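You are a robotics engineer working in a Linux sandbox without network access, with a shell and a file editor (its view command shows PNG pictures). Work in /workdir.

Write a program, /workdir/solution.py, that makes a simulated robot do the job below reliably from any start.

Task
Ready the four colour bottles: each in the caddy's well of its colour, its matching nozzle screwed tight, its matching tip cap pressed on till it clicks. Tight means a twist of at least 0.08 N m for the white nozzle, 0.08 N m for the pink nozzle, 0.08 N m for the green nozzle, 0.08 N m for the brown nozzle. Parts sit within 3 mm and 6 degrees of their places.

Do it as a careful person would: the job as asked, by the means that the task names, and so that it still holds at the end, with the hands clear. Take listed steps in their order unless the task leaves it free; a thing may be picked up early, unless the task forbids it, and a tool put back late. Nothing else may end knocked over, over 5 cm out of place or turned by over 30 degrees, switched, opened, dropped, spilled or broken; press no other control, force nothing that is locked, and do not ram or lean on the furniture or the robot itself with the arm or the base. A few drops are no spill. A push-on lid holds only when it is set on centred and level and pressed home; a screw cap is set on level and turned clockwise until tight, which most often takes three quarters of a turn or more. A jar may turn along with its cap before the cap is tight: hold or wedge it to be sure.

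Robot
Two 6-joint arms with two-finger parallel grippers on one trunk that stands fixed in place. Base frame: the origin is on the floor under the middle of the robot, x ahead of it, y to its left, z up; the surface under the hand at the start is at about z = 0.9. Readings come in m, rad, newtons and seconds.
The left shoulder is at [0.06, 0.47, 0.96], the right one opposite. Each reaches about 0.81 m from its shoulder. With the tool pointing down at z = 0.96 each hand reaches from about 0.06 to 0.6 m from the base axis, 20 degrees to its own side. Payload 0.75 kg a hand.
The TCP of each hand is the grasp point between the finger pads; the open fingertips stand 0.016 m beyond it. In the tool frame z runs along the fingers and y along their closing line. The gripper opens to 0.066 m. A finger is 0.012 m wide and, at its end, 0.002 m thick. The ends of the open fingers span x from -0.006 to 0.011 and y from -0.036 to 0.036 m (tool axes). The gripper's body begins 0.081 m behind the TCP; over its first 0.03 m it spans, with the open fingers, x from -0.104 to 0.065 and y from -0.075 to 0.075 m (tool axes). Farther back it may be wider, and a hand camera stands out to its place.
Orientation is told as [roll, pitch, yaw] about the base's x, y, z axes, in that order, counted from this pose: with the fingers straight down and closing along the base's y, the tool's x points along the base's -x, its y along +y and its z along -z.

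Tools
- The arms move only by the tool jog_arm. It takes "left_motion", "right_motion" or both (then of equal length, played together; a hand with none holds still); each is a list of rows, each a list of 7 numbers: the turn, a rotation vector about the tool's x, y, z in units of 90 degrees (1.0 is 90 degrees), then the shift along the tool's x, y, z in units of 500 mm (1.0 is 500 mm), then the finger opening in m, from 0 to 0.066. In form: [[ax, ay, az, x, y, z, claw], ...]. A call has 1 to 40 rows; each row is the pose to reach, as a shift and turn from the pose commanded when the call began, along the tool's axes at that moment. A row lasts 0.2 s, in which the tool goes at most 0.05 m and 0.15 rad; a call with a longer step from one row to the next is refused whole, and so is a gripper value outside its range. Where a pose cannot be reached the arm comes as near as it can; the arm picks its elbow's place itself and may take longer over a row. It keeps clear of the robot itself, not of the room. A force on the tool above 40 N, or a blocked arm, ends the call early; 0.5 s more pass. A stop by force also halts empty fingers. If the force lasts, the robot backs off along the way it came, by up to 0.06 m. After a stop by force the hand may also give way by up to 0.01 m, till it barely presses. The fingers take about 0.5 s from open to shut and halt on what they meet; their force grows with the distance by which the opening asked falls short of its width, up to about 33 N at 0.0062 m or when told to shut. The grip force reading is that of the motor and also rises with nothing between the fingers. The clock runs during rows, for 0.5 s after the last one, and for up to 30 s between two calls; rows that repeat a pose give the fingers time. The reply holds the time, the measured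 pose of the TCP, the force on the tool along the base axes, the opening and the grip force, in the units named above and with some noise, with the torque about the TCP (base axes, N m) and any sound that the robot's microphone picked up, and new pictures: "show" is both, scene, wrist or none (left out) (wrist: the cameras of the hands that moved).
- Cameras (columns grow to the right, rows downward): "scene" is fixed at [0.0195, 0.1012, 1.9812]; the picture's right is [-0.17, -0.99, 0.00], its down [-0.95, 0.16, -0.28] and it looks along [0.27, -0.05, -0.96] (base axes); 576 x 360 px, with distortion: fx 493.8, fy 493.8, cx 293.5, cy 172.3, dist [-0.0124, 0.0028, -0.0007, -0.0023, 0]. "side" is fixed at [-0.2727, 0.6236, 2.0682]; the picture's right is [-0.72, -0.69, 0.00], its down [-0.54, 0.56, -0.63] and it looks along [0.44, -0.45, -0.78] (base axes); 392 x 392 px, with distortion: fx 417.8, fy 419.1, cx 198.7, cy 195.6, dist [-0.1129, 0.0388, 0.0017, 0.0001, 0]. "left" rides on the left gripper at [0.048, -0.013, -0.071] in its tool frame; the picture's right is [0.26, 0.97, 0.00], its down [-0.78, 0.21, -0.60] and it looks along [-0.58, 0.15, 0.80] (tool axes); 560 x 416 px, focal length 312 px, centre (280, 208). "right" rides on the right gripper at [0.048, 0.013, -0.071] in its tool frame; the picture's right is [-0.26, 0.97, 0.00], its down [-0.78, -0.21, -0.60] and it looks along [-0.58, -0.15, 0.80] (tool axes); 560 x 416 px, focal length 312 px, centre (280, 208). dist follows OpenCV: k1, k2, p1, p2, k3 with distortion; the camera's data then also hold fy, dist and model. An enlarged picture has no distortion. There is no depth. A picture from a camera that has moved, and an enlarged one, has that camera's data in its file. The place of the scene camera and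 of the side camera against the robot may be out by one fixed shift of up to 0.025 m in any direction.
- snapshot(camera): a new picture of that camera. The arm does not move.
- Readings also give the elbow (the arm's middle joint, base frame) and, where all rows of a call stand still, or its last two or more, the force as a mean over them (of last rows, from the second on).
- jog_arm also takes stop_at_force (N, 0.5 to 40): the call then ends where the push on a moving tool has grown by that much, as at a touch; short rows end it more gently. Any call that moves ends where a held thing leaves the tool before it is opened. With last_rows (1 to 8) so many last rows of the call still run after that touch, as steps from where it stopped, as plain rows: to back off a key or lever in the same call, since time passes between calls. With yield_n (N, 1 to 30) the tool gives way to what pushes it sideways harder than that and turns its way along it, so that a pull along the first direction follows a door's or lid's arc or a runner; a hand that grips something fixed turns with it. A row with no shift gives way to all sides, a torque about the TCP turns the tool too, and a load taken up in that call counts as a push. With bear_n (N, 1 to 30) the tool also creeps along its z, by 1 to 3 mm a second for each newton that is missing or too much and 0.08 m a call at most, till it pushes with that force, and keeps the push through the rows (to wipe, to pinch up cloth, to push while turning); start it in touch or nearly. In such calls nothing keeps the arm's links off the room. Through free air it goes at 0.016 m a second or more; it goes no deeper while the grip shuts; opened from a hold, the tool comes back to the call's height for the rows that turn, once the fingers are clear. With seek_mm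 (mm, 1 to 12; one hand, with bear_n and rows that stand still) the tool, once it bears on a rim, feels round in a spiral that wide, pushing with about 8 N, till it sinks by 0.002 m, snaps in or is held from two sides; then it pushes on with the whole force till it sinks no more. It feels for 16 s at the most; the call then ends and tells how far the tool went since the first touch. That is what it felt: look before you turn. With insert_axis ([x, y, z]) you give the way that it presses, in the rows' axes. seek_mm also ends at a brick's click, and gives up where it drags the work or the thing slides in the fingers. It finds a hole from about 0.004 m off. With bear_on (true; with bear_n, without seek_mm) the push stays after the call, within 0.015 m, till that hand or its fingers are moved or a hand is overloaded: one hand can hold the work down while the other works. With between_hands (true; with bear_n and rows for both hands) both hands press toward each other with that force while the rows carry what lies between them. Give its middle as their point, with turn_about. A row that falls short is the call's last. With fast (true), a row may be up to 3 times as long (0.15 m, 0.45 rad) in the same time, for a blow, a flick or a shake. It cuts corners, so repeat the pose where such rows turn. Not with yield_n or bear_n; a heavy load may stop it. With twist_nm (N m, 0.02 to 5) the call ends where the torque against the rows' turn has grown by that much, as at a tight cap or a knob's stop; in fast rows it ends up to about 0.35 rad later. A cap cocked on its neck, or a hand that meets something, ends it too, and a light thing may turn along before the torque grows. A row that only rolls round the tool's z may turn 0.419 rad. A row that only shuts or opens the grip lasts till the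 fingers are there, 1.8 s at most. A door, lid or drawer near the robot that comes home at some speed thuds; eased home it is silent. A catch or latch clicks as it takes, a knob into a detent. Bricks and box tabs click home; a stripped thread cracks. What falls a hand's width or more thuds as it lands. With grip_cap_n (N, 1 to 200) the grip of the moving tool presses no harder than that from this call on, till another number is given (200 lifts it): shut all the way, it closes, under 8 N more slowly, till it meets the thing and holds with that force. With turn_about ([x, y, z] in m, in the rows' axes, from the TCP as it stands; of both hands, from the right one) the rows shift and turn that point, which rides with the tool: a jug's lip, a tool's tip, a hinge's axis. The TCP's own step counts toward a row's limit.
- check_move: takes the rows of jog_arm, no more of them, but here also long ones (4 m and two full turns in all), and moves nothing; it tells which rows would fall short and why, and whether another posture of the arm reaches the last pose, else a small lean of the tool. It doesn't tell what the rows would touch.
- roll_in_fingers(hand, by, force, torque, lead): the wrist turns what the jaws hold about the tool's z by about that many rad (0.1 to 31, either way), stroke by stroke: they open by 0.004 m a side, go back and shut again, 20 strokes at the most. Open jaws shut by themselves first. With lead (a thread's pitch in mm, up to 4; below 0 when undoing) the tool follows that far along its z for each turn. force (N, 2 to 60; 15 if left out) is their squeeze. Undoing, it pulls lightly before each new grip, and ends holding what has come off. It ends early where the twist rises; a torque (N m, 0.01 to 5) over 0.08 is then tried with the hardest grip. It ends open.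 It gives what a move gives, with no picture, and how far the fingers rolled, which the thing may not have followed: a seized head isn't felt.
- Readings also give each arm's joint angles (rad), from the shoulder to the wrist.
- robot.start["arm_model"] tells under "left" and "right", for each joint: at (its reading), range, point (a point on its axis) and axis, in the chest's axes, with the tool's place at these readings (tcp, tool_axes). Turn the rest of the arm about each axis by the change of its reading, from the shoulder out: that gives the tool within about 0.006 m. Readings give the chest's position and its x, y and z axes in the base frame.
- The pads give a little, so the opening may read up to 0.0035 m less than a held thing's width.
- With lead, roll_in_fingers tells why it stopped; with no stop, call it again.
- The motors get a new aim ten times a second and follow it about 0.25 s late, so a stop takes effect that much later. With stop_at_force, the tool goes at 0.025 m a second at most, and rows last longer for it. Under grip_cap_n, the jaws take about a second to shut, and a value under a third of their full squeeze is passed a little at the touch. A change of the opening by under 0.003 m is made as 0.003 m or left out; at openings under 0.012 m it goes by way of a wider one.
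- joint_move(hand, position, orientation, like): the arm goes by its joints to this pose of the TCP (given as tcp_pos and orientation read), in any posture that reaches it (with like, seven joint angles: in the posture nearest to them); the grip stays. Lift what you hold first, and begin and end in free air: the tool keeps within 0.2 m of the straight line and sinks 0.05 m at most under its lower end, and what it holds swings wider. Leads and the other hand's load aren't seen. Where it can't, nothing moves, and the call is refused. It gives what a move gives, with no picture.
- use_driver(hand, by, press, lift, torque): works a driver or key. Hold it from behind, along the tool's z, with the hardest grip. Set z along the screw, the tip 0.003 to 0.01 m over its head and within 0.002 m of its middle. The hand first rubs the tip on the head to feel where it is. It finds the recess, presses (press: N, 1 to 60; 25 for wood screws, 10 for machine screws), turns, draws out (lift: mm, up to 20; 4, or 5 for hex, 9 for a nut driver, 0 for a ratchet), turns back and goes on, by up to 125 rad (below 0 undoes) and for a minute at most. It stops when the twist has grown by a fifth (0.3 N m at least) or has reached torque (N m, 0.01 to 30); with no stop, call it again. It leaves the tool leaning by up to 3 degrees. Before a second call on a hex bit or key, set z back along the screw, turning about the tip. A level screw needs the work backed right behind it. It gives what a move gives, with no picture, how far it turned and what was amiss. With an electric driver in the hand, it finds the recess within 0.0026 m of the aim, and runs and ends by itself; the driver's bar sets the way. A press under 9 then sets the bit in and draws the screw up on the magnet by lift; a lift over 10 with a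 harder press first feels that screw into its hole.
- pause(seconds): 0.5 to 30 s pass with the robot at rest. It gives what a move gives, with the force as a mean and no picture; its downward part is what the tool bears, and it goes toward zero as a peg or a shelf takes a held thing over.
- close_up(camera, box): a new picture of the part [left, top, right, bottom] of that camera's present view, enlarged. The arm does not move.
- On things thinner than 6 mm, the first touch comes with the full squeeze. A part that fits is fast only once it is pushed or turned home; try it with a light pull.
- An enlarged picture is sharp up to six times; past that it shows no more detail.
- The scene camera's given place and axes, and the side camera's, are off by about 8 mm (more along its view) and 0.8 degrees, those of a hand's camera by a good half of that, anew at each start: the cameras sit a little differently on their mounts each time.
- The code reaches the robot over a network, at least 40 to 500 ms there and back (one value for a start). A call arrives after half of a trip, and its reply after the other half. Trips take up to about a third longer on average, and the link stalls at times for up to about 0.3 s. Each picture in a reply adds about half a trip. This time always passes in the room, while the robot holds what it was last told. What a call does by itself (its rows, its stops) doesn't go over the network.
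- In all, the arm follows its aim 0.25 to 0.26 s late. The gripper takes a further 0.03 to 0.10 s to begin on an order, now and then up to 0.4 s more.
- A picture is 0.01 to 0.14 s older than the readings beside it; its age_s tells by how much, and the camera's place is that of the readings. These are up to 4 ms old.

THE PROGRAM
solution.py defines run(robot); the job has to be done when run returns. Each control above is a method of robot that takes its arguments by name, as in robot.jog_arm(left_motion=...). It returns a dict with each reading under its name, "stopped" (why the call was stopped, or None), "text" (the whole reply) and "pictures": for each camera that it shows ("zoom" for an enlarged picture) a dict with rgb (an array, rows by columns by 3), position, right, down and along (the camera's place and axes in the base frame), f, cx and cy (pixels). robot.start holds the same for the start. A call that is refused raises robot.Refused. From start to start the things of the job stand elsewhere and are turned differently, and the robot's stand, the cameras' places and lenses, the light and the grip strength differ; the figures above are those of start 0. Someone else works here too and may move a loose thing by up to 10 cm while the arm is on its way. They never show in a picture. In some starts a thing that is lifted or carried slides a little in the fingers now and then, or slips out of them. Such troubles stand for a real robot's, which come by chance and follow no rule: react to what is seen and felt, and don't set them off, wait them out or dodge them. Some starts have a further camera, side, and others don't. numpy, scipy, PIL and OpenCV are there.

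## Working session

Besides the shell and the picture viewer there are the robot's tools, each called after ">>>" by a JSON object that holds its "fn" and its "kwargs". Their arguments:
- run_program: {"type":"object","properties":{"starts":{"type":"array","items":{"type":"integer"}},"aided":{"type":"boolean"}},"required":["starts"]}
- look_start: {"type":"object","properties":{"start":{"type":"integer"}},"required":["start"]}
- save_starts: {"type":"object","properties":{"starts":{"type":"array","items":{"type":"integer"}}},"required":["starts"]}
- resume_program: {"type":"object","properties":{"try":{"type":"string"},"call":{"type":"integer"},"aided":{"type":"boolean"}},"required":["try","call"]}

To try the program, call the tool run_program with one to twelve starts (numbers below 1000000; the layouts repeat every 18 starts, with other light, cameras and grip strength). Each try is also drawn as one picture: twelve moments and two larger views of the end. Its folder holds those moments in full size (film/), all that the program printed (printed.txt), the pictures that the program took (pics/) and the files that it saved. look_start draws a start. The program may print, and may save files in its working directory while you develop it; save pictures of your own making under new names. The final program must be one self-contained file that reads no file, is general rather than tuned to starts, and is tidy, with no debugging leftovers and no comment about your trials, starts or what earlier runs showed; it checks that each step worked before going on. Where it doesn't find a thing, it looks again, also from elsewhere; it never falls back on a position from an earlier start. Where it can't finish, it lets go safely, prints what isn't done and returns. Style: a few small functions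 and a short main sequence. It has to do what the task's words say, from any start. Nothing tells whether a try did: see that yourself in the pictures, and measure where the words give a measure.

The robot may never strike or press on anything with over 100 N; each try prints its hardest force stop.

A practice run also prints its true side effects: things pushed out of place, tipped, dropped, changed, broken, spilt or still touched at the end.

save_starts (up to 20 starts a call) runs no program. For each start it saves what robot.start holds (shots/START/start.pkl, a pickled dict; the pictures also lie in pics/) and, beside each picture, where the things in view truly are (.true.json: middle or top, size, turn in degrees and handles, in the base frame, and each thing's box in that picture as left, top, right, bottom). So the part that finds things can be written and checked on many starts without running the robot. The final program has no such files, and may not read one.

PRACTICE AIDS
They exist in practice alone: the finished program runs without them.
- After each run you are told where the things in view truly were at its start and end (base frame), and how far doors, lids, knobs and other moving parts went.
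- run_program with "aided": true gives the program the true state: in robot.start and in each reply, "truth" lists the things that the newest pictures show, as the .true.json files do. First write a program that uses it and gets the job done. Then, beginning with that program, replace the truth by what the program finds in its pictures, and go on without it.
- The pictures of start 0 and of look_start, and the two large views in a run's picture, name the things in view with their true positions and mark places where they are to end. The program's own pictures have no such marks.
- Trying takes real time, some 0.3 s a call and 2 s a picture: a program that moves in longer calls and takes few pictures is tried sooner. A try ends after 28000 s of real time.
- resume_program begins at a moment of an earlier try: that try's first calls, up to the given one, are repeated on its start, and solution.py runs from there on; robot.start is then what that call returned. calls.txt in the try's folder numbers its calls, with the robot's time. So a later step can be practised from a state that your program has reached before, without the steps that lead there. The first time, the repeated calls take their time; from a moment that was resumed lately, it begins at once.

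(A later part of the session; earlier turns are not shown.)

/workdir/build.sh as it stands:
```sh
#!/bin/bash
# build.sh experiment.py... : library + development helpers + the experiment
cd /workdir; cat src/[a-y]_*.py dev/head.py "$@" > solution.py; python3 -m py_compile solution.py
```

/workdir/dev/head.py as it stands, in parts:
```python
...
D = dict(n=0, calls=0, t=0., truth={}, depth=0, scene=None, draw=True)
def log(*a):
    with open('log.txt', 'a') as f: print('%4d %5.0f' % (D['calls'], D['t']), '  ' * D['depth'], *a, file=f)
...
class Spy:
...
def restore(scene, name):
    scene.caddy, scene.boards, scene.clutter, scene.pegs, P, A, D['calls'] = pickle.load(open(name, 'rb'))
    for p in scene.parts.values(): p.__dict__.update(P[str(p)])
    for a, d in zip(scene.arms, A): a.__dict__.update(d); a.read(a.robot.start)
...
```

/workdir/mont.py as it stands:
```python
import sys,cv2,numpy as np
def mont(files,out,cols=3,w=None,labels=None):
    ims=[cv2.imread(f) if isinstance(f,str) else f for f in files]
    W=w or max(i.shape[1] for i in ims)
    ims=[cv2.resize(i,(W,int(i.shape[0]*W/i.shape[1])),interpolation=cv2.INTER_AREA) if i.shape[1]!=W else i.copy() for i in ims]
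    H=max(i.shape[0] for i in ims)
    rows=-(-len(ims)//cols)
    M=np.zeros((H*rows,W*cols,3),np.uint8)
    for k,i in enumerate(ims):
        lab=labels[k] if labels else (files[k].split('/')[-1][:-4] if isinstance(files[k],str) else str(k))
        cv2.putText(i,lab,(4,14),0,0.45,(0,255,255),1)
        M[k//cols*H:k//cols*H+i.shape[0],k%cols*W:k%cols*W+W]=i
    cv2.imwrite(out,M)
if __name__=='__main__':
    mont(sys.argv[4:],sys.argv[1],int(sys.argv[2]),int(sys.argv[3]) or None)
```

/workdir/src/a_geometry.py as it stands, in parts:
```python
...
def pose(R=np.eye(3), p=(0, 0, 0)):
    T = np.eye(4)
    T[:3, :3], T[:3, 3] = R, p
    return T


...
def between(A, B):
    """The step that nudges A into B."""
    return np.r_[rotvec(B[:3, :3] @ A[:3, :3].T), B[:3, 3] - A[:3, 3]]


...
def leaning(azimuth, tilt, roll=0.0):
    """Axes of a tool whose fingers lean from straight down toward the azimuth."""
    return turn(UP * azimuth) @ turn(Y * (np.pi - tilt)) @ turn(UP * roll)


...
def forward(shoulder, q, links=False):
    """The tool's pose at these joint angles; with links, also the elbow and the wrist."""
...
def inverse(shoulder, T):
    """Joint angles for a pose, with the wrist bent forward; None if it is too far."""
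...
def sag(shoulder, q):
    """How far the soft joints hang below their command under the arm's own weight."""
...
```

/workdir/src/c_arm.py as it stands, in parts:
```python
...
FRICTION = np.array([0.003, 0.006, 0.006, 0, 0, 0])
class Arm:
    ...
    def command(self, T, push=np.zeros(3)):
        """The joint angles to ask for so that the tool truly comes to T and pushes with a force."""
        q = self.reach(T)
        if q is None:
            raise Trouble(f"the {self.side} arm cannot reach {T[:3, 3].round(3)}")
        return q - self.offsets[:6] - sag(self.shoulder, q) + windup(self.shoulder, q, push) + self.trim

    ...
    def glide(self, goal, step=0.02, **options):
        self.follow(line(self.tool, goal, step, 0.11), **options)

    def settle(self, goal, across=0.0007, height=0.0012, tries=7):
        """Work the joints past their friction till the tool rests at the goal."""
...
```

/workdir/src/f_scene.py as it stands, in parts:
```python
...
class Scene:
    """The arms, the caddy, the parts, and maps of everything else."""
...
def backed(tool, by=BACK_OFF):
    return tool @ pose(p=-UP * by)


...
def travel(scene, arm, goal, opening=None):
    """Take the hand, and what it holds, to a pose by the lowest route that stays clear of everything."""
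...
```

```bash
cd /workdir; cut -c1-170 runs/028_start0/log.txt | awk 'NR<=150'; tail -32 runs/028_start8/log.txt | cut -c1-170
```

```text
   4     9    mount 1.00
   7    13    mount 0.92
  47   115  calibrated [0.2 0.2 0.2 0.3 0.2 0.2 0.2 0.3 0.3 0.3 0.3 0.2 0.3 0.2] [ 0.394 -0.01   0.942] [0.389, -0.008, 0.921] [array([0.957, 1.011, 1.037], dtype=float32
  47   115  == saved 
  84   197  inspect bottle None share 0.44 moved [11.9  2.8  1.5] 99.6deg 
  87   204  inspect bottle brown share 0.87 moved [-1.4  5.7 38. ] 89.7deg est-truth [ 6.6 -2.3  1.5] z0.9670 tilt 0/0
  90   209  inspect bottle white share 0.28 moved [-19.8  10.8   1.2] 99.9deg 
  92   212  inspect bottle green share 0.96 moved [ 4.5 -6.6 38.1] 89.6deg est-truth [ 6.5 -1.6  1.6] z0.9670 tilt 0/0
  94   216  inspect bottle pink share 0.92 moved [-3.7  0.3 37.4] 89.7deg est-truth [ 6.3 -1.7  0.9] z0.9670 tilt 0/0
  96   219  inspect bottle white share 0.97 moved [-1.6 -6.3 38.3] 89.6deg est-truth [ 6.4 -2.3  1.8] z0.9670 tilt 0/0
  99   227  inspect nozzle brown share 0.94 moved [-0.7  1.1  7.5] 90.0deg est-truth [ 4.3 -2.9  0.5] z0.9300 tilt 0/0
 101   232  inspect nozzle green share 0.99 moved [-5.2  9.6  1.3] 124.4deg est-truth [ 2.8 -3.4  1.3] z0.9150 tilt 90/90
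 103   237  inspect nozzle pink share 0.93 moved [ -1.6 -11.3  -1.3] 80.6deg est-truth [ 3.4 -3.3  2.7] z0.9110 tilt 114/113
 105   241  inspect nozzle white share 1.00 moved [-0.1  0.7 10. ] 90.2deg est-truth [ 2.9 -3.3  3. ] z0.9300 tilt 0/0
 107   244  inspect tip cap brown share 1.00 moved [ 2.  -0.3  0.3] 90.0deg est-truth [ 5.  -2.3 -2.2] z0.9170 tilt 0/0
 109   248  inspect tip cap green share 0.92 moved [ 1.2  1.9 -2.6] 83.2deg est-truth [ 5.2 -3.1 -2.1] z0.9060 tilt 90/90
 111   253  inspect tip cap pink share 0.99 moved [ 1.2 -2.9 -0.5] 126.4deg est-truth [ 4.2 -1.9 -0. ] z0.9060 tilt 90/90
 113   257  inspect tip cap white share 1.00 moved [ 1.4 -1.6  1.3] 37.1deg est-truth [ 4.4 -3.6  1.8] z0.9140 tilt 90/90
 113   257  == saved 
 113   257  plan brown bottle left lean 45 roll 0 None
 116   268  observe brown bottle share 0.87 moved [-0.3 -0.3 -1. ] 0.1deg est-truth [ 6.3 -2.6  0.4] z0.9670 tilt 0/0
 121   273  closed in [0.3 0.5 0.8] left p [ 405.8  332.7 1030.8] F [-0.1  0.8  0.9] M [0.04 0.07 0.01] w 33.0
 124   276  hold brown bottle share 0.88 moved [-0.3 -0.4 -1.7] 0.6deg est-truth [ 7.2 -3.1 -0.5] z0.9950 tilt 0/1
 128   288  hold brown bottle share 0.91 moved [ 0.   0.2 -1. ] 0.6deg est-truth [ 4.6 -3.5  0. ] z1.0230 tilt 1/1
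 135   298  lowered -0.8 left p [ 388.1 -110.1 1035.9] F [ 3.3 -5.4  0.3] M [-0.01 -0.03 -0.01] w 21.7
 138   302  observe brown bottle share 0.82 moved [-0.9  0.5 -0.1] 0.2deg est-truth [ 4.1 -3.2  0.4] z0.9710 tilt 0/0
 138   302  == saved brownbottle
 138   302  plan green bottle left lean 30 roll 0 None
 141   311  observe green bottle share 0.94 moved [ 0.2 -0.6 -0.6] 0.1deg est-truth [ 6.7 -2.3  1. ] z0.9670 tilt 0/0
 145   315  closed in [-0.2 -0.3  0.5] left p [ 333.9  319.6 1032. ] F [-1.1  0.1  0.5] M [0.03 0.03 0.01] w 32.7
 148   318  hold green bottle share 0.94 moved [-0.4  0.3 -0.7] 0.2deg est-truth [ 6.3 -2.4  0.6] z0.9950 tilt 0/0
 152   330  hold green bottle share 0.98 moved [ 0.2 -0.8 -0. ] 0.1deg est-truth [ 4.5 -3.5 -0.1] z1.0270 tilt 1/1
 161   341  lowered -0.0 left p [ 396.   -43.2 1035.7] F [ 3.7 -5.6  1.7] M [0.13 0.04 0.01] w 21.7
 164   344  observe green bottle share 0.87 moved [-0.7 -0.7  0.1] 0.2deg est-truth [ 4.4 -2.7  0.6] z0.9710 tilt 0/0
 164   344  == saved greenbottle
 164   344  plan pink bottle left lean 30 roll 0 None
 167   352  observe pink bottle share 0.90 moved [ 0.1 -0.5 -0.3] 0.0deg est-truth [ 6.4 -2.2  0.6] z0.9670 tilt 0/0
 174   360  closed in [ 0.8 -0.3  0.6] left p [ 315.2  239.1 1031.7] F [ 0.6 -0.2  0.7] M [ 0.01  0.01 -0.04] w 32.9
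 177   362  hold pink bottle share 0.98 moved [-0.7  0.2  0.4] 0.4deg est-truth [ 6.5 -2.2 -0.3] z0.9950 tilt 0/0
 180   370  hold pink bottle share 0.98 moved [ 0.1  0.  -0.7] 0.1deg est-truth [ 4.6 -3.4  0.3] z1.0190 tilt 1/0
 189   381  lowered 0.5 left p [ 402.8   22.8 1035.8] F [ 2.3 -2.6  2.4] M [ 0.1   0.06 -0.01] w 22.1
 192   384  observe pink bottle share 0.90 moved [-1.  -0.1  0.1] 0.2deg est-truth [ 5.3 -2.5  0.6] z0.9710 tilt 0/0
 192   384  == saved pinkbottle
 192   384  plan white bottle left lean 15 roll 0 None
 194   389  observe white bottle share 0.95 moved [-0.3 -0.3 -0.8] 0.1deg est-truth [ 6.  -2.6  1. ] z0.9670 tilt 0/0
 200   395  closed in [-0.1  0.5 -0. ] left p [ 405.8  237.8 1031.7] F [-2.7  1.  -1. ] M [ 0.04  0.   -0.01] w 33.0
 203   398  hold white bottle share 0.86 moved [-0.1 -0.3 -0.1] 0.5deg est-truth [ 6.6 -2.5  0.5] z0.9940 tilt 1/0
 205   403  hold white bottle share 0.94 moved [-0.4 -0.1 -0.3] 0.6deg est-truth [ 5.3 -2.7  0.3] z1.0180 tilt 1/1
 210   411  lowered 0.2 left p [ 411.2   90.1 1035.8] F [ 2.7 -3.7  1.9] M [ 0.11  0.08 -0.07] w 21.7
 213   414  observe white bottle share 0.98 moved [-0.9 -0.4  0.7] 0.3deg est-truth [ 5.4 -3.2  1.2] z0.9710 tilt 0/0
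 213   414  == saved whitebottle
 213   414  plan brown nozzle right lean 0 roll 0 None
 218   428  observe brown nozzle share 0.97 moved [-0.2 -0.2  0.1] 0.1deg est-truth [ 4.1 -3.1  0.7] z0.9300 tilt 0/0
 223   433  closed in [ 0.4 -0.1  1.1] right p [ 390.8 -266.   928.6] F [0.4 0.6 0.6] M [-0.03 -0.02  0.  ] w 43.0
 226   436  hold brown nozzle share 1.00 moved [ 0.1  0.4 -0.4] 0.6deg est-truth [ 4.5 -2.7  0.3] z0.9570 tilt 0/0
 230   449  hold brown nozzle share 1.00 moved [-0.3 -0.2  0.9] 0.6deg est-truth [ 3.8 -2.8  0.1] z1.0710 tilt 1/1
 231   449  observe brown bottle share 0.75 moved [ 0.8 -0.3 -0.2] 0.5deg est-truth [ 5.  -3.5  0.2] z0.9710 tilt 0/0
 234   454  lowered 0.7 right p [ 386.5 -113.3 1041.9] F [2.4 1.3 5.2] M [-0.17  0.    0.04] w 28.3
 237   457  observe brown nozzle share 1.00 moved [-0.1 -0.9  1. ] 0.3deg est-truth [ 4.4 -3.4  0.8] z1.0450 tilt 0/0
 237   457  stroke right lean 0 180
 239   462  observe brown nozzle share 0.97 moved [-0.5  0.1 -0.2] 0.1deg est-truth [ 3.9 -3.3  0.6] z1.0450 tilt 0/0
 246   470  closed in [-0.6 -0.1  0. ] right p [ 388.9 -110.5 1042.5] F [3.1 4.5 1.5] M [ 0.    0.07 -0.04] w 43.3
 249   481  push [ -0.  -3. -14.] off [ 0.2 -3.1 -1.4] [-0.2  0.7  0.4] right p [ 388.8 -119.2 1039.6] F [ 2.   5.8 11.2] M [0.07 0.04 0.06] w 28.8
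 259   505  push [ -0.  -3. -14.] off [1.3 0.1 1.7] [0.5 0.2 0.6] right p [ 389.9 -116.1 1041.2] F [ 1.5  5.1 15.3] M [ 0.15 -0.13  0.02] w 29.0
 266   528  push [ -0.  -3. -14.] off [ 1.2 -1.9 -0.9] [-0.1  0.3  0.6] right p [ 389.7 -118.1 1037. ] F [-0.1  0.7  9.1] M [ 0.24 -0.23  0.1 ] w 28.8
 273   549  push [ -0.  -3. -14.] off [ 1.8 -0.5  0.5] [0.1 0.3 0.7] right p [ 390.3 -116.7 1038.5] F [ 0.7  4.1 12.2] M [ 0.24 -0.15  0.11] w 29.0
 280   572  push [ -0.  -3. -14.] off [ 1.  -1.6 -1.2] [-0.1  0.3  0.6] right p [ 389.5 -117.7 1036.8] F [ 1.4  5.7 14.1] M [0.1  0.03 0.12] w 28.8
 287   586  observe brown nozzle share 1.00 moved [-0.1  0.   0. ] 0.2deg est-truth [ 4.  -3.3  0.1] z1.0410 tilt 0/0
 287   586  == saved brownnozzle
 287   586  plan green nozzle right lean 45 roll 1 None
 291   599  observe green nozzle share 0.96 moved [ 0.5  1.  -0.3] 0.5deg est-truth [ 3.2 -2.5  1. ] z0.9150 tilt 90/90
 299   607  closed in [-0.7 -0.3 -1.3] right p [ 329.9 -471.2  924.1] F [-1.8 -0.4  0.2] M [-0.02  0.04  0.02] w 42.8
 302   610  hold green nozzle share 0.96 moved [0.2 0.4 1.3] 0.4deg est-truth [ 3.5 -2.2  1. ] z0.9440 tilt 90/91
 306   622  hold green nozzle share 1.00 moved [-0.4  0.1 -0.1] 0.2deg est-truth [ 4.  -2.6  0.4] z1.0720 tilt 1/1
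 307   622  observe green bottle share 0.60 moved [ 0.4 -0.4 -0.1] 0.0deg est-truth [ 4.4 -2.7  0.6] z0.9710 tilt 0/0
 311   627  lowered 0.2 right p [ 397.3  -53.1 1037. ] F [ 0.4 -1.3  3.4] M [-0.21  0.08  0.02] w 28.6
 314   630  observe green nozzle share 0.99 moved [0.9 0.7 0.1] 0.3deg est-truth [ 4.1 -2.9  0.3] z1.0450 tilt 0/0
 314   630  stroke right lean 15 100
 317   640  observe green nozzle share 0.98 moved [-0.3 -0.4 -0.8] 0.1deg est-truth [ 3.8 -3.4 -0.4] z1.0450 tilt 0/0
 324   647  closed in [ 0.4 -0.3 -0.7] right p [ 397.2  -45.6 1041.2] F [4.8 5.3 1.8] M [-0.02  0.02 -0.05] w 42.8
 327   655  push [ -0.  -3. -14.] off [-0.5 -0.8 -0.4] [ 0.   0.6 -0.4] right p [ 396.5  -46.2 1040.6] F [-3.3 -0.3  8.6] M [0.36 0.   0.04] w 29.0
 336   673  push [ -0.  -3. -14.] off [ 0.9 -1.   0.7] [0.3 0.2 0.1] right p [ 397.9  -46.4 1040.9] F [-2.5 -0.7 13.9] M [0.22 0.06 0.05] w 28.8
 342   689  push [ -0.  -3. -14.] off [ 0.9 -1.1  1. ] [0.2 0.2 0.1] right p [ 397.9  -46.5 1040.4] F [-3.  -1.1 14.4] M [0.23 0.04 0.08] w 28.8
 348   704  push [ -0.  -3. -14.] off [ 2.2 -1.2  0.7] [ 0.3  0.1 -0.3] right p [ 399.2  -46.6 1039.3] F [-2.4 -0.4 13.3] M [0.24 0.1  0.07] w 28.6
 354   719  push [ -0.  -3. -14.] off [ 1.6 -1.4  0.7] [ 0.3  0.2 -0. ] right p [ 398.6  -46.8 1038.4] F [-2.7 -0.7 13.2] M [0.17 0.11 0.07] w 28.8
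 360   734  push [ -0.  -3. -14.] off [ 2.4 -0.7  0.8] [ 0.1  0.1 -0.2] right p [ 399.4  -46.1 1038.2] F [-2.5 -0.6 13.6] M [0.29 0.05 0.13] w 28.8
 368   750  push [ -0.  -3. -14.] off [ 1.8 -0.9 -1.2] [-0.   0.6  0.1] right p [ 398.8  -46.3 1036.2] F [-1.5  1.6 12.2] M [0.19 0.   0.11] w 28.6
 377   768  push [ -0.  -3. -14.] off [ 1.2 -1.  -1.8] [-0.2  0.4  0. ] right p [ 398.2  -46.4 1035.6] F [-2.2  1.5 11.4] M [ 0.21 -0.02  0.12] w 28.8
 383   778  observe green nozzle share 0.96 moved [ 0.1 -1.3  1. ] 0.2deg est-truth [ 4.  -3.8  0.1] z1.0410 tilt 0/0
 383   778  == saved greennozzle
 383   778  plan pink nozzle right lean 75 roll 0 None
 387   792  observe pink nozzle share 0.97 moved [ 0.7  0.2 -1.2] 0.4deg est-truth [ 4.1 -3.1  1.5] z0.9110 tilt 114/114
 392   797  closed in [ 0.1 -0.1  0.5] right p [ 251.2 -297.5  924.6] F [1.3 0.2 1.2] M [-0.01 -0.02  0.03] w 42.8
 395   800  hold pink nozzle share 0.91 moved [ 0.1  0.  -0.7] 0.6deg est-truth [ 3.9 -2.5  0.3] z0.9400 tilt 114/113
 400   817  hold pink nozzle share 0.86 moved [ 0.7  0.1 -0. ] 0.1deg est-truth [ 4.  -2.   0.7] z1.0710 tilt 1/1
 401   817  observe pink bottle share 0.33 moved [-3.6  0.6  0.3] 0.2deg est-truth [ 4.3 -2.5  0.6] z0.9710 tilt 0/0
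 406   823  lowered 0.1 right p [ 392.3   22.6 1037.2] F [-0.5  0.   1.3] M [-0.05  0.11 -0.02] w 29.0
 409   826  observe pink nozzle share 0.88 moved [-1.  -0.2  0.1] 0.5deg est-truth [ 3.1 -2.6  0.4] z1.0450 tilt 0/0
 409   826  stroke left lean 30 130
 414   844  observe pink nozzle share 0.99 moved [ 0.2 -0.4  1. ] 0.4deg est-truth [ 3.3 -3.   1.4] z1.0450 tilt 0/1
 425   856  closed in [ 0.7  0.1 -4.2] left p [ 400.8   21.7 1039.2] F [ 0.3 -0.7 -0.5] M [-0.03 -0.02 -0.06] w 42.8
 429   865  push [ -0.  -3. -14.] off [-1.2 -2.3  1.6] [ 0.2 -0.1  0.7] left p [ 402.9   22.1 1043.8] F [-0.4  5.7 11.9] M [-0.01  0.01  0.11] w 28.6
 439   887  push [ -0.  -3. -14.] off [ 0.7 -1.  -0.7] [ 0.2 -0.3  0.8] left p [ 404.7   23.3 1040.5] F [ 1.3  3.3 14.3] M [-0.04 -0.22  0.12] w 28.6
 447   906  push [ -0.  -3. -14.] off [-0.  -0.9  0.8] [ 0.2 -0.3  0.4] left p [ 404.    23.4 1040.8] F [ 0.5  5.4 14.5] M [ 0.04 -0.2   0.09] w 28.6
 454   924  push [ -0.  -3. -14.] off [ 0.7 -1.1  0.3] [ 0.3 -0.3  0.8] left p [ 404.7   23.2 1039.4] F [ 0.7  4.9 15.7] M [ 0.01 -0.2   0.12] w 28.8
 461   942  push [ -0.  -3. -14.] off [ 1.9 -0.5  0. ] [ 0.2 -0.3  0.9] left p [ 405.9   23.9 1038.9] F [ 0.6  5.  13.6] M [-0.1  -0.24  0.18] w 28.6
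 469   961  push [ -0.  -3. -14.] off [ 1.4 -1.2  1. ] [ 0.1 -0.3  0.8] left p [ 405.4   23.2 1039.9] F [ 0.1  5.6 14.7] M [-0.07 -0.23  0.19] w 28.6
 476   973  observe pink nozzle share 1.00 moved [-0.1  0.  -0.4] 0.5deg est-truth [ 3.6 -2.9  0.5] z1.0410 tilt 0/1
 476   973  == saved pinknozzle
 476   973  plan white nozzle right lean 0 roll 1 [0.  0.  1.  0.3 0.  0.9]
 481   992  observe white nozzle share 1.00 moved [ 1.1 -0.4 -1.2] 0.0deg est-truth [ 3.9 -3.7  1.8] z0.9300 tilt 0/0
 484   996  closed in [-0.2  0.1 -1.1] right p [ 396.4 -311.9  927.6] F [-0.5  0.   1.3] M [-0.08 -0.01  0.02] w 43.0
 487   999  hold white nozzle share 1.00 moved [-0.1 -0.6  2.1] 0.1deg est-truth [ 3.8 -3.4  0.6] z0.9560 tilt 1/1
 490  1008  hold white nozzle share 0.99 moved [-0.5  0.1 -1.4] 0.2deg est-truth [ 5.3 -3.   0.3] z0.9380 tilt 1/1
 494  1012  lowered 0.0 right p [297.6  -0.6 918.6] F [ 0.4 -0.5  6.4] M [-0.01  0.09  0.02] w 28.3
 496  1015  plan white nozzle left lean 15 roll 1 None
 501  1035  observe white nozzle share 0.97 moved [0.4 0.1 0.7] 0.0deg est-truth [ 5.4 -1.9  1.1] z0.9220 tilt 0/0
 511  1045  closed in [-0.4 -0.8  1.5] left p [294.7   0.9 920.4] F [ 0.4 -1.   1.9] M [ 0.05  0.06 -0.02] w 42.8
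 514  1048  hold white nozzle share 0.97 moved [-0.2  0.  -1.5] 0.6deg est-truth [ 5.  -2.  -0.4] z0.9460 tilt 1/1
 516  1052  hold white nozzle share 1.00 moved [ 0.   0.1 -0.3] 0.1deg est-truth [ 5.  -2.7  0.8] z1.0690 tilt 1/0
 517  1052  observe white bottle share 1.00 moved [ 0.3 -0.3 -0.8] 0.0deg est-truth [ 5.7 -2.6  0.3] z0.9710 tilt 0/0
 522  1058  lowered 0.7 left p [ 405.4   89.8 1043.1] F [ 1.7 -2.4  6.1] M [ 0.24  0.17 -0.02] w 28.8
 525  1061  observe white nozzle share 0.87 moved [ 0.1 -0.   0.9] 0.3deg est-truth [ 5.6 -2.4  0.9] z1.0450 tilt 0/0
 525  1061  stroke left lean 15 150
 528  1070  observe white nozzle share 0.94 moved [-0.2 -0.6  0.5] 0.4deg est-truth [ 5.3 -3.   1.3] z1.0450 tilt 0/0
 537  1079  closed in [-0.1  0.3 -0.9] left p [ 410.5   89.4 1042.7] F [ 4.4 -5.5  2.1] M [0.02 0.01 0.  ] w 42.8
 540  1089  push [ -0.  -3. -14.] off [-0.6 -0.6 -0.3] [ 0.2 -0.6  0.2] left p [ 409.7   88.3 1042.1] F [-1.6  4.5  8.7] M [-0.05 -0.14  0.08] w 28.8
 550  1111  push [ -0.  -3. -14.] off [-1.4 -2.2  2.9] [-0.1 -0.6  0.2] left p [ 409.    86.7 1044. ] F [-0.9  5.2 16.2] M [ 0.13 -0.03  0.06] w 29.0
 557  1131  push [ -0.  -3. -14.] off [ 0.6 -1.   1.1] [ 0.3 -0.4  0.1] left p [ 410.9   87.9 1041. ] F [-1.1  7.1 14.7] M [ 0.09 -0.11  0.07] w 29.0
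 566  1152  push [ -0.  -3. -14.] off [-0.2 -1.2  0.5] [ 0.1 -0.6  0.6] left p [ 410.2   87.7 1039.6] F [-1.  4. 15.] M [ 0.03 -0.12  0.18] w 29.0
 573  1172  push [ -0.  -3. -14.] off [ 0.4 -1.4 -0.4] [ 0.2 -0.5  0.6] left p [ 410.7   87.5 1038.7] F [ 0.6  4.4 13.7] M [-0.05 -0.18  0.13] w 28.8
 580  1185  observe white nozzle share 0.93 moved [-0.4 -0.2  0.1] 0.2deg est-truth [ 5.1 -3.2  0.9] z1.0410 tilt 0/0
 580  1185  == saved whitenozzle
 580  1185  plan brown tip cap right lean 15 roll 0 None
 584  1198  observe brown tip cap share 1.00 moved [-1.1 -0.2  1.9] 0.1deg est-truth [ 3.9 -2.6 -0.2] z0.9170 tilt 0/0
 589  1204  closed in [ 0.7 -0.  -0.6] right p [ 319.5 -312.8  928.3] F [ 2.3  2.  -0.6] M [ 0.   -0.01 -0.01] w 22.3
 592  1207  hold brown tip cap share 0.89 moved [ 0.6  1.9 -0.4] 4.5deg est-truth [ 4.8 -1.  -1.8] z0.9460 tilt 0/5
 594  1212  hold brown tip cap share 0.97 moved [-1.2 -1.3  2.1] 2.5deg est-truth [ 4.  -2.2 -0.7] z1.0920 tilt 5/3
 595  1212  observe brown nozzle share 0.95 moved [-0.  -0.2  0.1] 0.2deg est-truth [ 4.  -2.5  0.2] z1.0410 tilt 0/0
 598  1216  lowered -0.2 right p [ 388.8 -113.9 1073.4] F [1.5 2.9 5.2] M [-0.09  0.03  0.02] w 11.8
 599  1218    push [-0. -0. -8.] off [-0.4 -0.1 -0.3] [-0.2 -0.1  0. ] right p [ 388.4 -113.9 1073.1] F [-0.2 -0.6  9.5] M [-0.05  0.03  0.01] w 11.8
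 600  1219    push [ -0.  -0. -14.] off [-0.2 -0.2 -0.6] [-0.2  0.  -0. ] right p [ 388.6 -114.1 1072.8] F [ 0.2  0.1 15.7] M [ 0.02 -0.08 -0.03] w 11.8
 601  1220    !! jog_arm None heard: snap
 601  1220    push [ -0.  -0. -20.] off [ 0.1 -0.4 -1.4] [-0.2  0.  -0.1] right p [ 388.9 -114.2 1072. ] F [ 1.6  0.4 23.3] M [-0.09  0.03 -0.04] w 11.8
 602  1221  pressed True right p [ 389.  -114.2 1072.1] F [-1.6 -0.6  4.4] M [ 0.01  0.05 -0.01] w 11.8
 605  1224  observe brown tip cap share 0.92 moved [ 0.3  0.5 -1.8] 0.1deg est-truth [ 4.2 -2.  -0.5] z1.0620 tilt 0/0
 605  1224  == saved browntip cap
 605  1224  plan green tip cap right lean 90 roll 1 None
 607  1229  observe green tip cap share 1.00 moved [-1.6 -0.4  2.4] 0.2deg est-truth [ 3.6 -3.5  0.3] z0.9060 tilt 90/90
 611  1234  closed in [-0.3 -0.3 -0.3] right p [ 482.2 -272.   917.7] F [-1.1  0.1  1.1] M [-0.06  0.05  0.  ] w 22.9
  84   201  inspect bottle None share 0.44 moved [10.4  3.   3.3] 99.6deg 
  87   208  inspect bottle None share 0.57 moved [-17.7  29.   -0.7] 9.6deg 
  90   214  inspect bottle None share 0.46 moved [-18.3   1.5  -1.9] 80.5deg 
  93   220  inspect bottle green share 0.95 moved [ 2.3  5.8 38.6] 89.3deg est-truth [ 4.3 -4.2  2.1] z0.9670 tilt 0/1
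  95   223  inspect bottle pink share 0.94 moved [-0.7 -0.4 37.7] 89.4deg est-truth [ 3.3 -4.4  1.2] z0.9670 tilt 0/1
  97   226  inspect bottle white share 0.94 moved [-6.2 -3.9 38.4] 89.3deg est-truth [ 3.8 -4.9  1.9] z0.9670 tilt 0/1
 100   236  inspect nozzle brown share 0.93 moved [-0.8  0.3  7.7] 90.2deg est-truth [ 0.2 -5.7  0.7] z0.9300 tilt 0/0
 102   239  inspect nozzle green share 0.95 moved [ -5.8 -10.5   1.4] 104.7deg est-truth [-0.8 -6.5  1.4] z0.9150 tilt 90/90
 104   244  inspect nozzle pink share 0.85 moved [-8.8  6.6 -2.6] 143.4deg est-truth [-0.8 -4.4  1.4] z0.9110 tilt 114/114
 106   248  inspect nozzle white share 0.93 moved [ 0.3 -0.   9.4] 90.3deg est-truth [-0.7 -6.   2.4] z0.9300 tilt 0/0
 109   256  inspect tip cap white share 0.66 moved [ 1.9  4.1 -0. ] 78.5deg est-truth [ 54.9 642.1   0.5] z0.9140 tilt 90/90
 112   262  inspect tip cap brown share 0.99 moved [ 1.7  2.8 -3.2] 129.0deg est-truth [ 0.7 -5.2 -2.7] z0.9140 tilt 90/90
 114   266  inspect tip cap green share 0.99 moved [ 2.1  0.7 -2.8] 80.9deg est-truth [ 0.1 -7.3 -2.3] z0.9060 tilt 90/89
 116   272  inspect tip cap pink share 0.93 moved [ 0.8 -1.3 -0.7] 142.1deg est-truth [-0.2 -5.3 -0.2] z0.9060 tilt 90/90
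 116   272  == saved 
 181   416  Traceback (most recent call last):
  File "solution.py", line 1434, in run
    step(scene, scene.parts[shape, colour]); mark(scene, colour + shape.name)
    ~~~~^^^^^^^^^^^^^^^^^^^^^^^^^^^^^^^^^^^
  File "solution.py", line 1334, in ready_bottle
    seat(scene, part)
    ~~~~^^^^^^^^^^^^^
  File "solution.py", line 1270, in seat
    arm, hold = bring(scene, part)
                ~~~~~^^^^^^^^^^^^^
  File "solution.py", line 1258, in bring
    find(scene, part)
    ~~~~^^^^^^^^^^^^^
  File "solution.py", line 1146, in find
    raise Trouble(f"the {part} was not found")
<run_path>.Trouble: the brown bottle was not found
```

View /workdir/runs/028_start0/film.png

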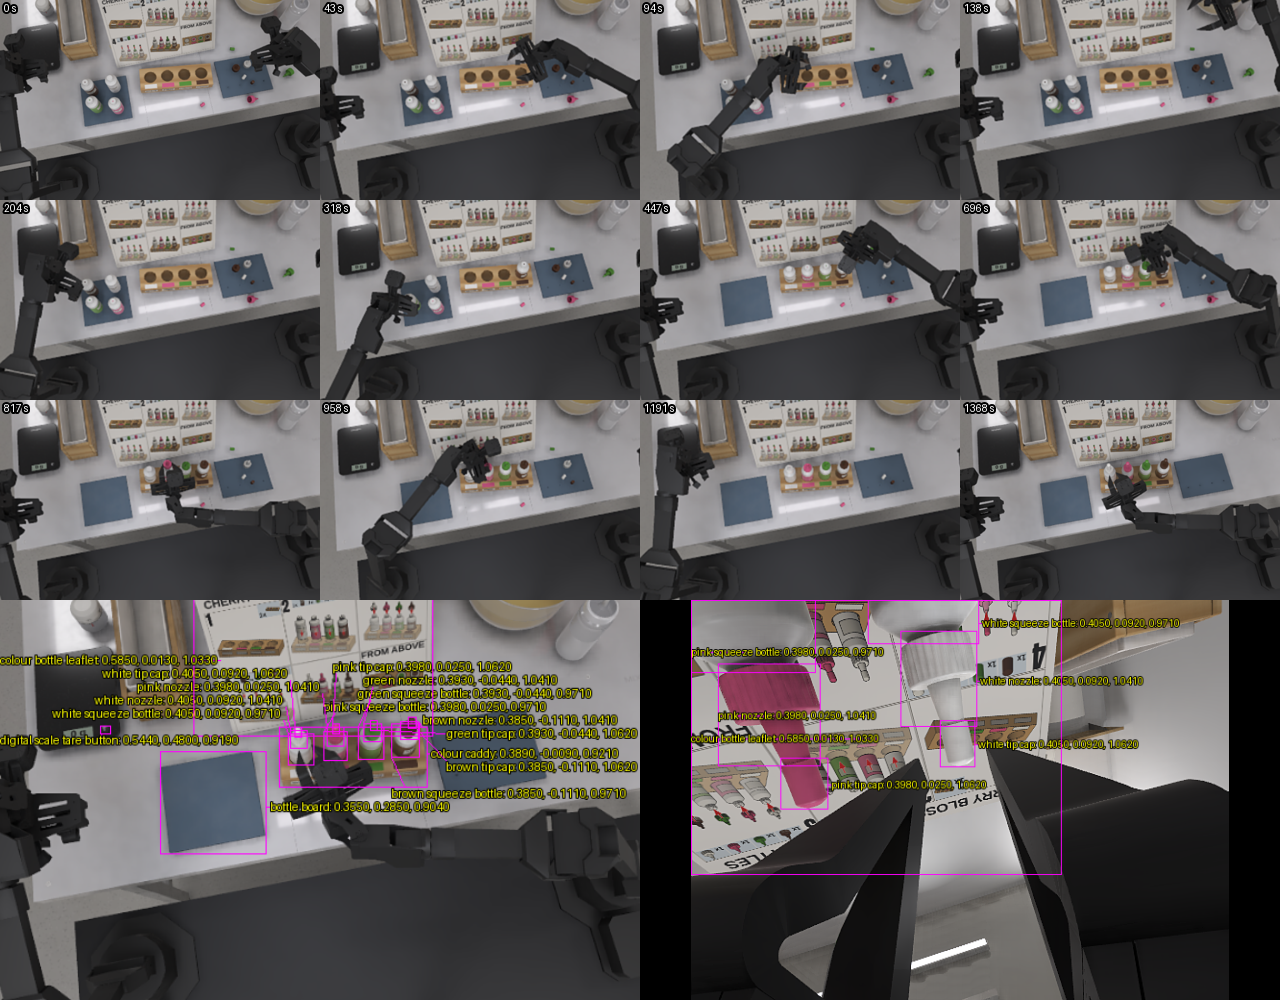

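```bash
cd /workdir && cut -c1-170 runs/028_start0/log.txt | awk 'NR>150' | grep -v "closed in\|saved\|lowered" | cut -c1-150 | head -60; head -12 runs/028_start8/log.txt | cut -c1-220; ls runs/028_start8/d0*.jpg | head -0; python3 mont.py v/m.png 5 380 $(ls runs/028_start8/d*inspect_bottle*.jpg | head -7) runs/028_start8/d0109*.jpg runs/028_start0/clutter.png runs/028_start8/clutter.png
```

```text
 614  1237  hold green tip cap share 1.00 moved [-0.4  0.2  1.6] 1.0deg est-truth [ 4.  -3.7  0.6] z0.9300 tilt 89/90
 617  1247  hold green tip cap share 1.00 moved [-0.1  0.4  0.6] 3.6deg est-truth [ 3.4 -2.4  0.9] z1.0870 tilt 0/4
 618  1247  observe green nozzle share 0.98 moved [-0.4  0.6  0.7] 0.1deg est-truth [ 3.6 -2.2  0.8] z1.0410 tilt 0/0
 630  1259  hold green tip cap share 0.93 moved [ 0.6  0.  -0.5] 3.0deg est-truth [ 3.6 -2.8  0. ] z1.0920 tilt 3/3
 631  1259  observe green nozzle share 0.97 moved [-0.1  0.1 -0.2] 0.1deg est-truth [ 3.4 -2.1  0.7] z1.0410 tilt 0/0
 637  1267    push [-0. -0. -8.] off [ 0.   0.4 -0.5] [-0.6 -0.5  0.3] right p [ 386.2  -43.4 1060.3] F [ 1.6  2.8 10.2] M [-0.05 -0.12 -0.07] w 11.8
 638  1268    !! jog_arm None heard: snap
 638  1268    push [ -0.  -0. -14.] off [ 0.2  0.7 -1.6] [-0.6 -0.3  0.5] right p [ 386.4  -43.2 1059.1] F [ 1.2  1.4 15.7] M [-0.03 -0.15 -0.06] w 11
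 639  1269  pressed True right p [ 386.4  -42.7 1059.3] F [0.6 1.4 3.2] M [ 0.08  0.05 -0.07] w 11.8
 642  1272  observe green tip cap share 0.99 moved [-0.3  0.1 -1.2] 0.1deg est-truth [ 3.1 -2.1  0.6] z1.0620 tilt 0/0
 642  1272  plan pink tip cap right lean 90 roll 0 None
 646  1285  observe pink tip cap share 1.00 moved [ 0.1 -0.2 -0.4] 0.3deg est-truth [ 4.3 -2.1 -0.4] z0.9060 tilt 90/90
 651  1291  hold pink tip cap share 0.99 moved [-0.1  0.1  1. ] 0.2deg est-truth [ 4.3 -2.  -0.3] z0.9300 tilt 90/89
 654  1300  hold pink tip cap share 1.00 moved [ 0.2  0.1 -0. ] 0.4deg est-truth [ 4.5 -2.8  0.5] z1.0890 tilt 0/0
 655  1300  observe pink nozzle share 1.00 moved [-0.1  0.4 -0.5] 0.1deg est-truth [ 4.5 -2.5 -0. ] z1.0410 tilt 0/0
 663  1309    push [-0. -0. -8.] off [-0.  -0.2 -0.5] [-0.1 -0.3  0. ] right p [ 391.5   21.3 1066. ] F [-0.7  0.1  9. ] M [ 0.   -0.13  0.04] w 11.8
 664  1311    push [ -0.  -0. -14.] off [ 0.1  0.1 -0.6] [-0.2 -0.4  0.2] right p [ 391.6   21.6 1065.9] F [ 0.8  1.3 15.3] M [ 0.02 -0.2  -0.03] w 11
 665  1312    push [ -0.  -0. -20.] off [ 0.3  0.3 -0.8] [-0.2 -0.4  0.2] right p [ 391.7   21.8 1065.7] F [ 0.2  0.5 19.6] M [ 0.   -0.22 -0.03] w 11
 666  1313    !! jog_arm None heard: snap
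 666  1313    push [ -0.  -0. -26.] off [ 0.5  0.8 -1.7] [-0.1 -0.3  0.2] right p [ 391.9   22.3 1064.8] F [ 2.   3.7 25.7] M [ 0.   -0.23 -0.04] w 11
 667  1314  pressed True right p [ 391.4   21.6 1064.8] F [-0.4  0.2  1.4] M [0.01 0.05 0.06] w 11.8
 670  1317  observe pink tip cap share 0.81 moved [-0.  -0.  -1.1] 0.1deg est-truth [ 4.4 -2.5  0. ] z1.0620 tilt 0/0
 670  1317  plan white tip cap right lean 75 roll 0 None
 674  1332  observe white tip cap share 1.00 moved [ 0.9  1.1 -0.5] 0.2deg est-truth [ 4.2 -2.6  0.2] z0.9150 tilt 90/90
 681  1339  hold white tip cap share 1.00 moved [-1.2  0.5  0.9] 0.5deg est-truth [ 3.5 -3.1  0.1] z0.9420 tilt 90/91
 685  1352  hold white tip cap share 0.81 moved [ 0.2 -0.2 -0.3] 4.6deg est-truth [ 3.8 -2.4 -0.3] z1.0940 tilt 1/5
 686  1352  observe white nozzle share 0.97 moved [-0.2  0.5 -1. ] 0.1deg est-truth [ 4.8 -2.7 -0.1] z1.0410 tilt 0/0
 696  1363    push [-0. -0. -8.] off [-0.   0.  -0.3] [-0.1  0.1  0. ] right p [ 400.7   87.1 1068.2] F [ 0.9  0.4 10. ] M [-0.02 -0.1  -0.04] w 12.0
 697  1364    !! jog_arm None heard: snap
 697  1364    push [ -0.  -0. -14.] off [ 0.4  0.2 -1.5] [-0.2 -0.   0.1] right p [ 401.    87.3 1067. ] F [ 2.8  2.9 14.7] M [ 0.07 -0.16 -0.03] w 12
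 698  1366  pressed True right p [ 400.8   87.7 1067.2] F [-0.2  0.2  3.3] M [ 0.03 -0.12 -0.1 ] w 12.0
 701  1368  observe white tip cap share 1.00 moved [ 0.3  0.2 -0.9] 0.3deg est-truth [ 5.1 -2.4  0.1] z1.0620 tilt 0/0
   4     9    mount 0.95
   7    13    mount 0.96
  47   116  calibrated [0.2 0.3 0.2 0.3 0.3 0.3 0.3 0.3 0.4 0.3 0.4 0.3 0.3 0.3] [ 0.436 -0.053  0.942] [0.434, -0.048, 0.921] [array([0.986, 1.012, 1.002], dtype=float32), array([0.994, 1.01 , 0.995], dtype=float32)]
  47   116  == saved 
  84   201  inspect bottle None share 0.44 moved [10.4  3.   3.3] 99.6deg 
  87   208  inspect bottle None share 0.57 moved [-17.7  29.   -0.7] 9.6deg 
  90   214  inspect bottle None share 0.46 moved [-18.3   1.5  -1.9] 80.5deg 
  93   220  inspect bottle green share 0.95 moved [ 2.3  5.8 38.6] 89.3deg est-truth [ 4.3 -4.2  2.1] z0.9670 tilt 0/1
  95   223  inspect bottle pink share 0.94 moved [-0.7 -0.4 37.7] 89.4deg est-truth [ 3.3 -4.4  1.2] z0.9670 tilt 0/1
  97   226  inspect bottle white share 0.94 moved [-6.2 -3.9 38.4] 89.3deg est-truth [ 3.8 -4.9  1.9] z0.9670 tilt 0/1
 100   236  inspect nozzle brown share 0.93 moved [-0.8  0.3  7.7] 90.2deg est-truth [ 0.2 -5.7  0.7] z0.9300 tilt 0/0
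 102   239  inspect nozzle green share 0.95 moved [ -5.8 -10.5   1.4] 104.7deg est-truth [-0.8 -6.5  1.4] z0.9150 tilt 90/90
```

View /workdir/v/m.png

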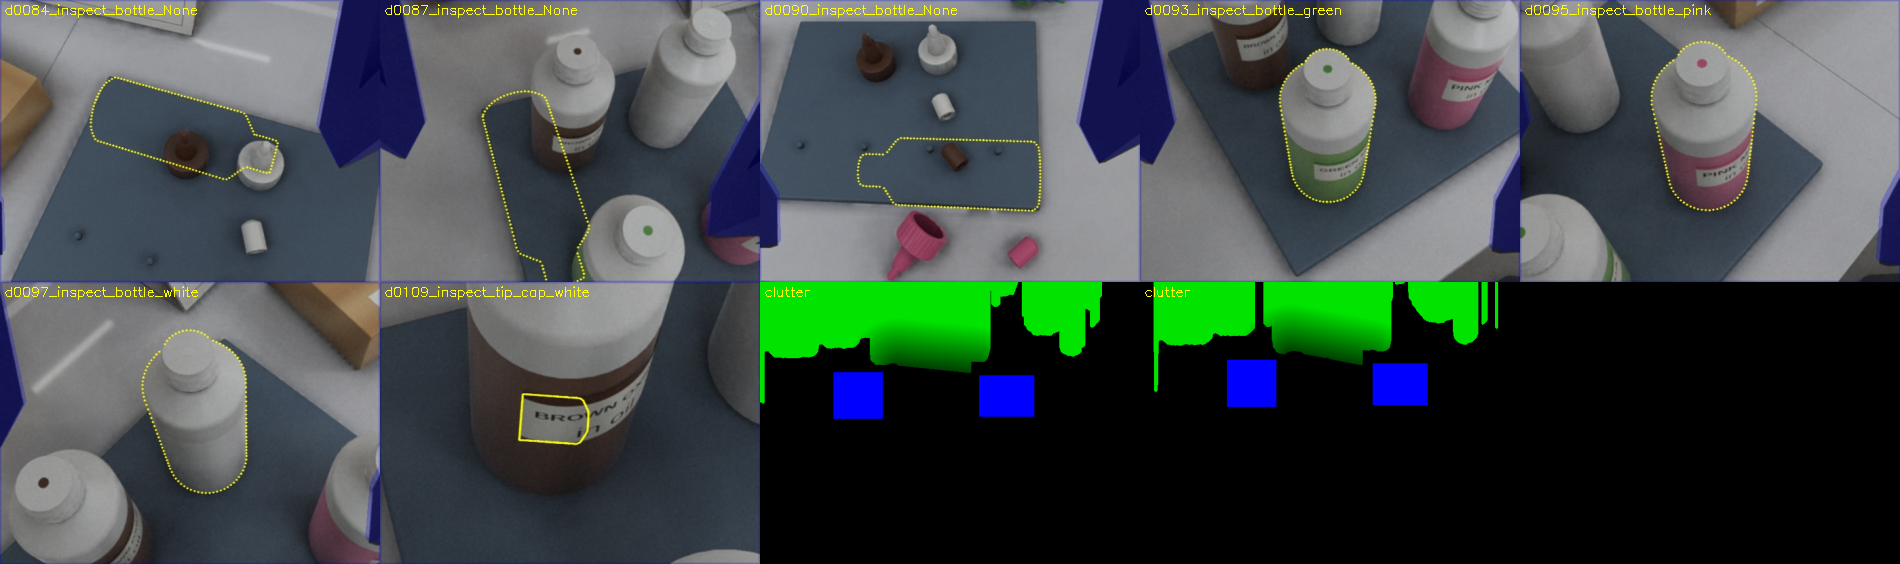

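```bash
cd /workdir && grep -n "lowered" runs/028_start0/log.txt | tail -5 | cut -c1-150; sed -n '236,239p' runs/028_start0/calls.txt | cut -c1-150; cat > dev/x1.py <<'E'
def settleB(self, goal, across=0.0007, height=0.0012, tries=7, gain=.7, rows=1, dead=.001):
    for k in range(tries):
        miss = between(self.tool, goal)
        if norm(miss[3:5]) < across and abs(miss[5]) < height and norm(miss[:3]) < 0.015: return
        error = self.command(goal) - self.command(self.tool)
        before = self.command(goal) + self.lead
        flip = (error * self.lead < 0.5 * FRICTION * abs(error)) & (FRICTION > 0)
        live = abs(error) > dead
        self.trim = np.clip(self.trim + gain * error * live * ~flip, -0.03, 0.03)
        self.lead = np.where(live, np.sign(error) * FRICTION, self.lead)
        self.send([forward(self.shoulder, q) for q in np.linspace(before, self.command(goal) + self.lead, rows + 1)[1:]])
def run(robot):
    scene = Scene(Spy(robot)); restore(scene, '/workdir/runs/028_start0/s0113.pkl')
    A = scene.arms[0]; rng = np.random.default_rng(0); R = []
    _send = A.send
    def send(aims, **o):
        _send(aims, **o); R.append((tag, inverse(A.shoulder, A.aim) + sag(A.shoulder, A.joints), A.joints, A.command(G) - A.command(A.tool)))
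    A.send = send; tag = None; G = A.tool
    for name, f in (('A', lambda G, **k: A.settle(G, **k)), ('B', lambda G, **k: settleB(A, G, **k)), ('C', lambda G, **k: settleB(A, G, gain=.4, rows=4, **k))):
        rng = np.random.default_rng(0); out = []
        for k in range(10):
            G = pose(leaning(rng.uniform(.3, 1.3), rng.uniform(.3, .9), rng.uniform(-1, 1)), [rng.uniform(.3, .38), rng.uniform(-.2, -.02), 1.08])
            tag = (name, k, 'travel'); travel(scene, A, backed(G)); tag = (name, k, 'g1'); A.glide(backed(G, .014)); n = D['calls']; G0 = G; G = backed(G0, .014)
            tag = (name, k, 's1'); f(G); n = D['calls'] - n; e1 = between(G, A.tool)[3:]; G = G0
            tag = (name, k, 'g2'); A.glide(G, .006); e2 = between(G, A.tool)[3:]; m = D['calls']
            tag = (name, k, 's2'); f(G, tries=3); e3 = between(G, A.tool)[3:]
            out.append([n, D['calls'] - m] + [v * 1e3 for e in (e1, e2, e3) for v in (norm(e[:2]), abs(e[2]))])
        log(name, np.mean(out, 0).round(2), np.max(out, 0).round(1))
    pickle.dump(R, open('R.pkl', 'wb'))
E
./build.sh dev/x1.py
```

```text
140: 598  1216  lowered -0.2 right p [ 388.8 -113.9 1073.4] F [1.5 2.9 5.2] M [-0.09  0.03  0.02] w 11.8
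154: 627  1257  lowered 5.7 right p [ 386.7  -44.9 1066.7] F [0.6 1.5 1. ] M [-0.04 -0.04 -0.01] w 11.8
157: 636  1266  lowered 0.1 right p [ 386.2  -43.8 1060.8] F [-0.1  0.9  0.9] M [-0.02  0.01 -0.03] w 11.8
170: 662  1308  lowered 0.5 right p [ 391.5   21.5 1066.5] F [-0.8  1.   1.2] M [0.   0.05 0.06] w 11.8
185: 695  1362  lowered -0.1 right p [ 400.7   87.1 1068.5] F [1.6 3.  4.1] M [ 0.    0.01 -0.01] w 12.0
236 457.1 s jog_arm
237 457.3 s close_up
238 462.4 s jog_arm
239 462.6 s close_up
```

>>> {"fn": "resume_program", "kwargs": {"try": "028_start0", "call": 113, "aided": true}}

```text
start 0: the program ran to its end; ended at 573 s after 213 calls; force stops 0; side effects: none; picture: runs/029_start0/film.png
truly, at the start (base frame, m): colour caddy middle [0.389, -0.008, 0.921], turned -96.0 degrees; white squeeze bottle middle [0.4, 0.24, 0.967], turned -100.0 degrees; pink squeeze bottle middle [0.31, 0.24, 0.967], turned -92.0 degrees; green squeeze bottle middle [0.33, 0.321, 0.967], turned -7.0 degrees; brown squeeze bottle middle [0.4, 0.33, 0.967], turned -76.0 degrees; white nozzle middle [0.395, -0.31, 0.93], turned -90.0 degrees; pink nozzle middle [0.247, -0.298, 0.911], turned -168.0 degrees; green nozzle middle [0.324, -0.461, 0.915], turned 114.0 degrees; brown nozzle middle [0.387, -0.26, 0.93], turned -90.0 degrees; white tip cap middle [0.343, -0.282, 0.914], turned -55.0 degrees; pink tip cap middle [0.265, -0.093, 0.906], turned 117.0 degrees; green tip cap middle [0.478, -0.271, 0.906], turned 74.0 degrees; brown tip cap middle [0.315, -0.31, 0.917], turned -90.0 degrees; nozzle board middle [0.355, -0.285, 0.907], turned -90.0 degrees; digital scale tare button middle [0.544, 0.48, 0.919], slid to -0.0 (shut 0.0, open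 0.002); bottle board middle [0.355, 0.285, 0.904], turned -90.0 degrees
truly, at the end (base frame, m): colour caddy middle [0.389, -0.008, 0.921], turned -96.0 degrees; white squeeze bottle middle [0.4, 0.24, 0.967], turned -100.0 degrees; pink squeeze bottle middle [0.31, 0.24, 0.967], turned -92.0 degrees; green squeeze bottle middle [0.33, 0.321, 0.967], turned -7.0 degrees; brown squeeze bottle middle [0.4, 0.33, 0.967], turned -76.0 degrees; white nozzle middle [0.395, -0.31, 0.93], turned -90.0 degrees; pink nozzle middle [0.247, -0.298, 0.911], turned -168.0 degrees; green nozzle middle [0.324, -0.461, 0.915], turned 114.0 degrees; brown nozzle middle [0.387, -0.26, 0.93], turned -90.0 degrees; white tip cap middle [0.343, -0.282, 0.914], turned -55.0 degrees; pink tip cap middle [0.265, -0.093, 0.906], turned 117.0 degrees; green tip cap middle [0.478, -0.271, 0.906], turned 74.0 degrees; brown tip cap middle [0.315, -0.31, 0.917], turned -90.0 degrees; colour bottle leaflet middle [0.585, 0.013, 1.033], turned -89.0 degrees; nozzle board middle [0.355, -0.285, 0.907], turned -90.0 degrees; bottle board middle [0.355, 0.285, 0.904], turned -90.0 degrees
truly, parts that move: digital scale tare button slides from 0 (shut) to 2 (open) mm: -0 at the start, -0 to -0 on the way, -0 at the end
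```

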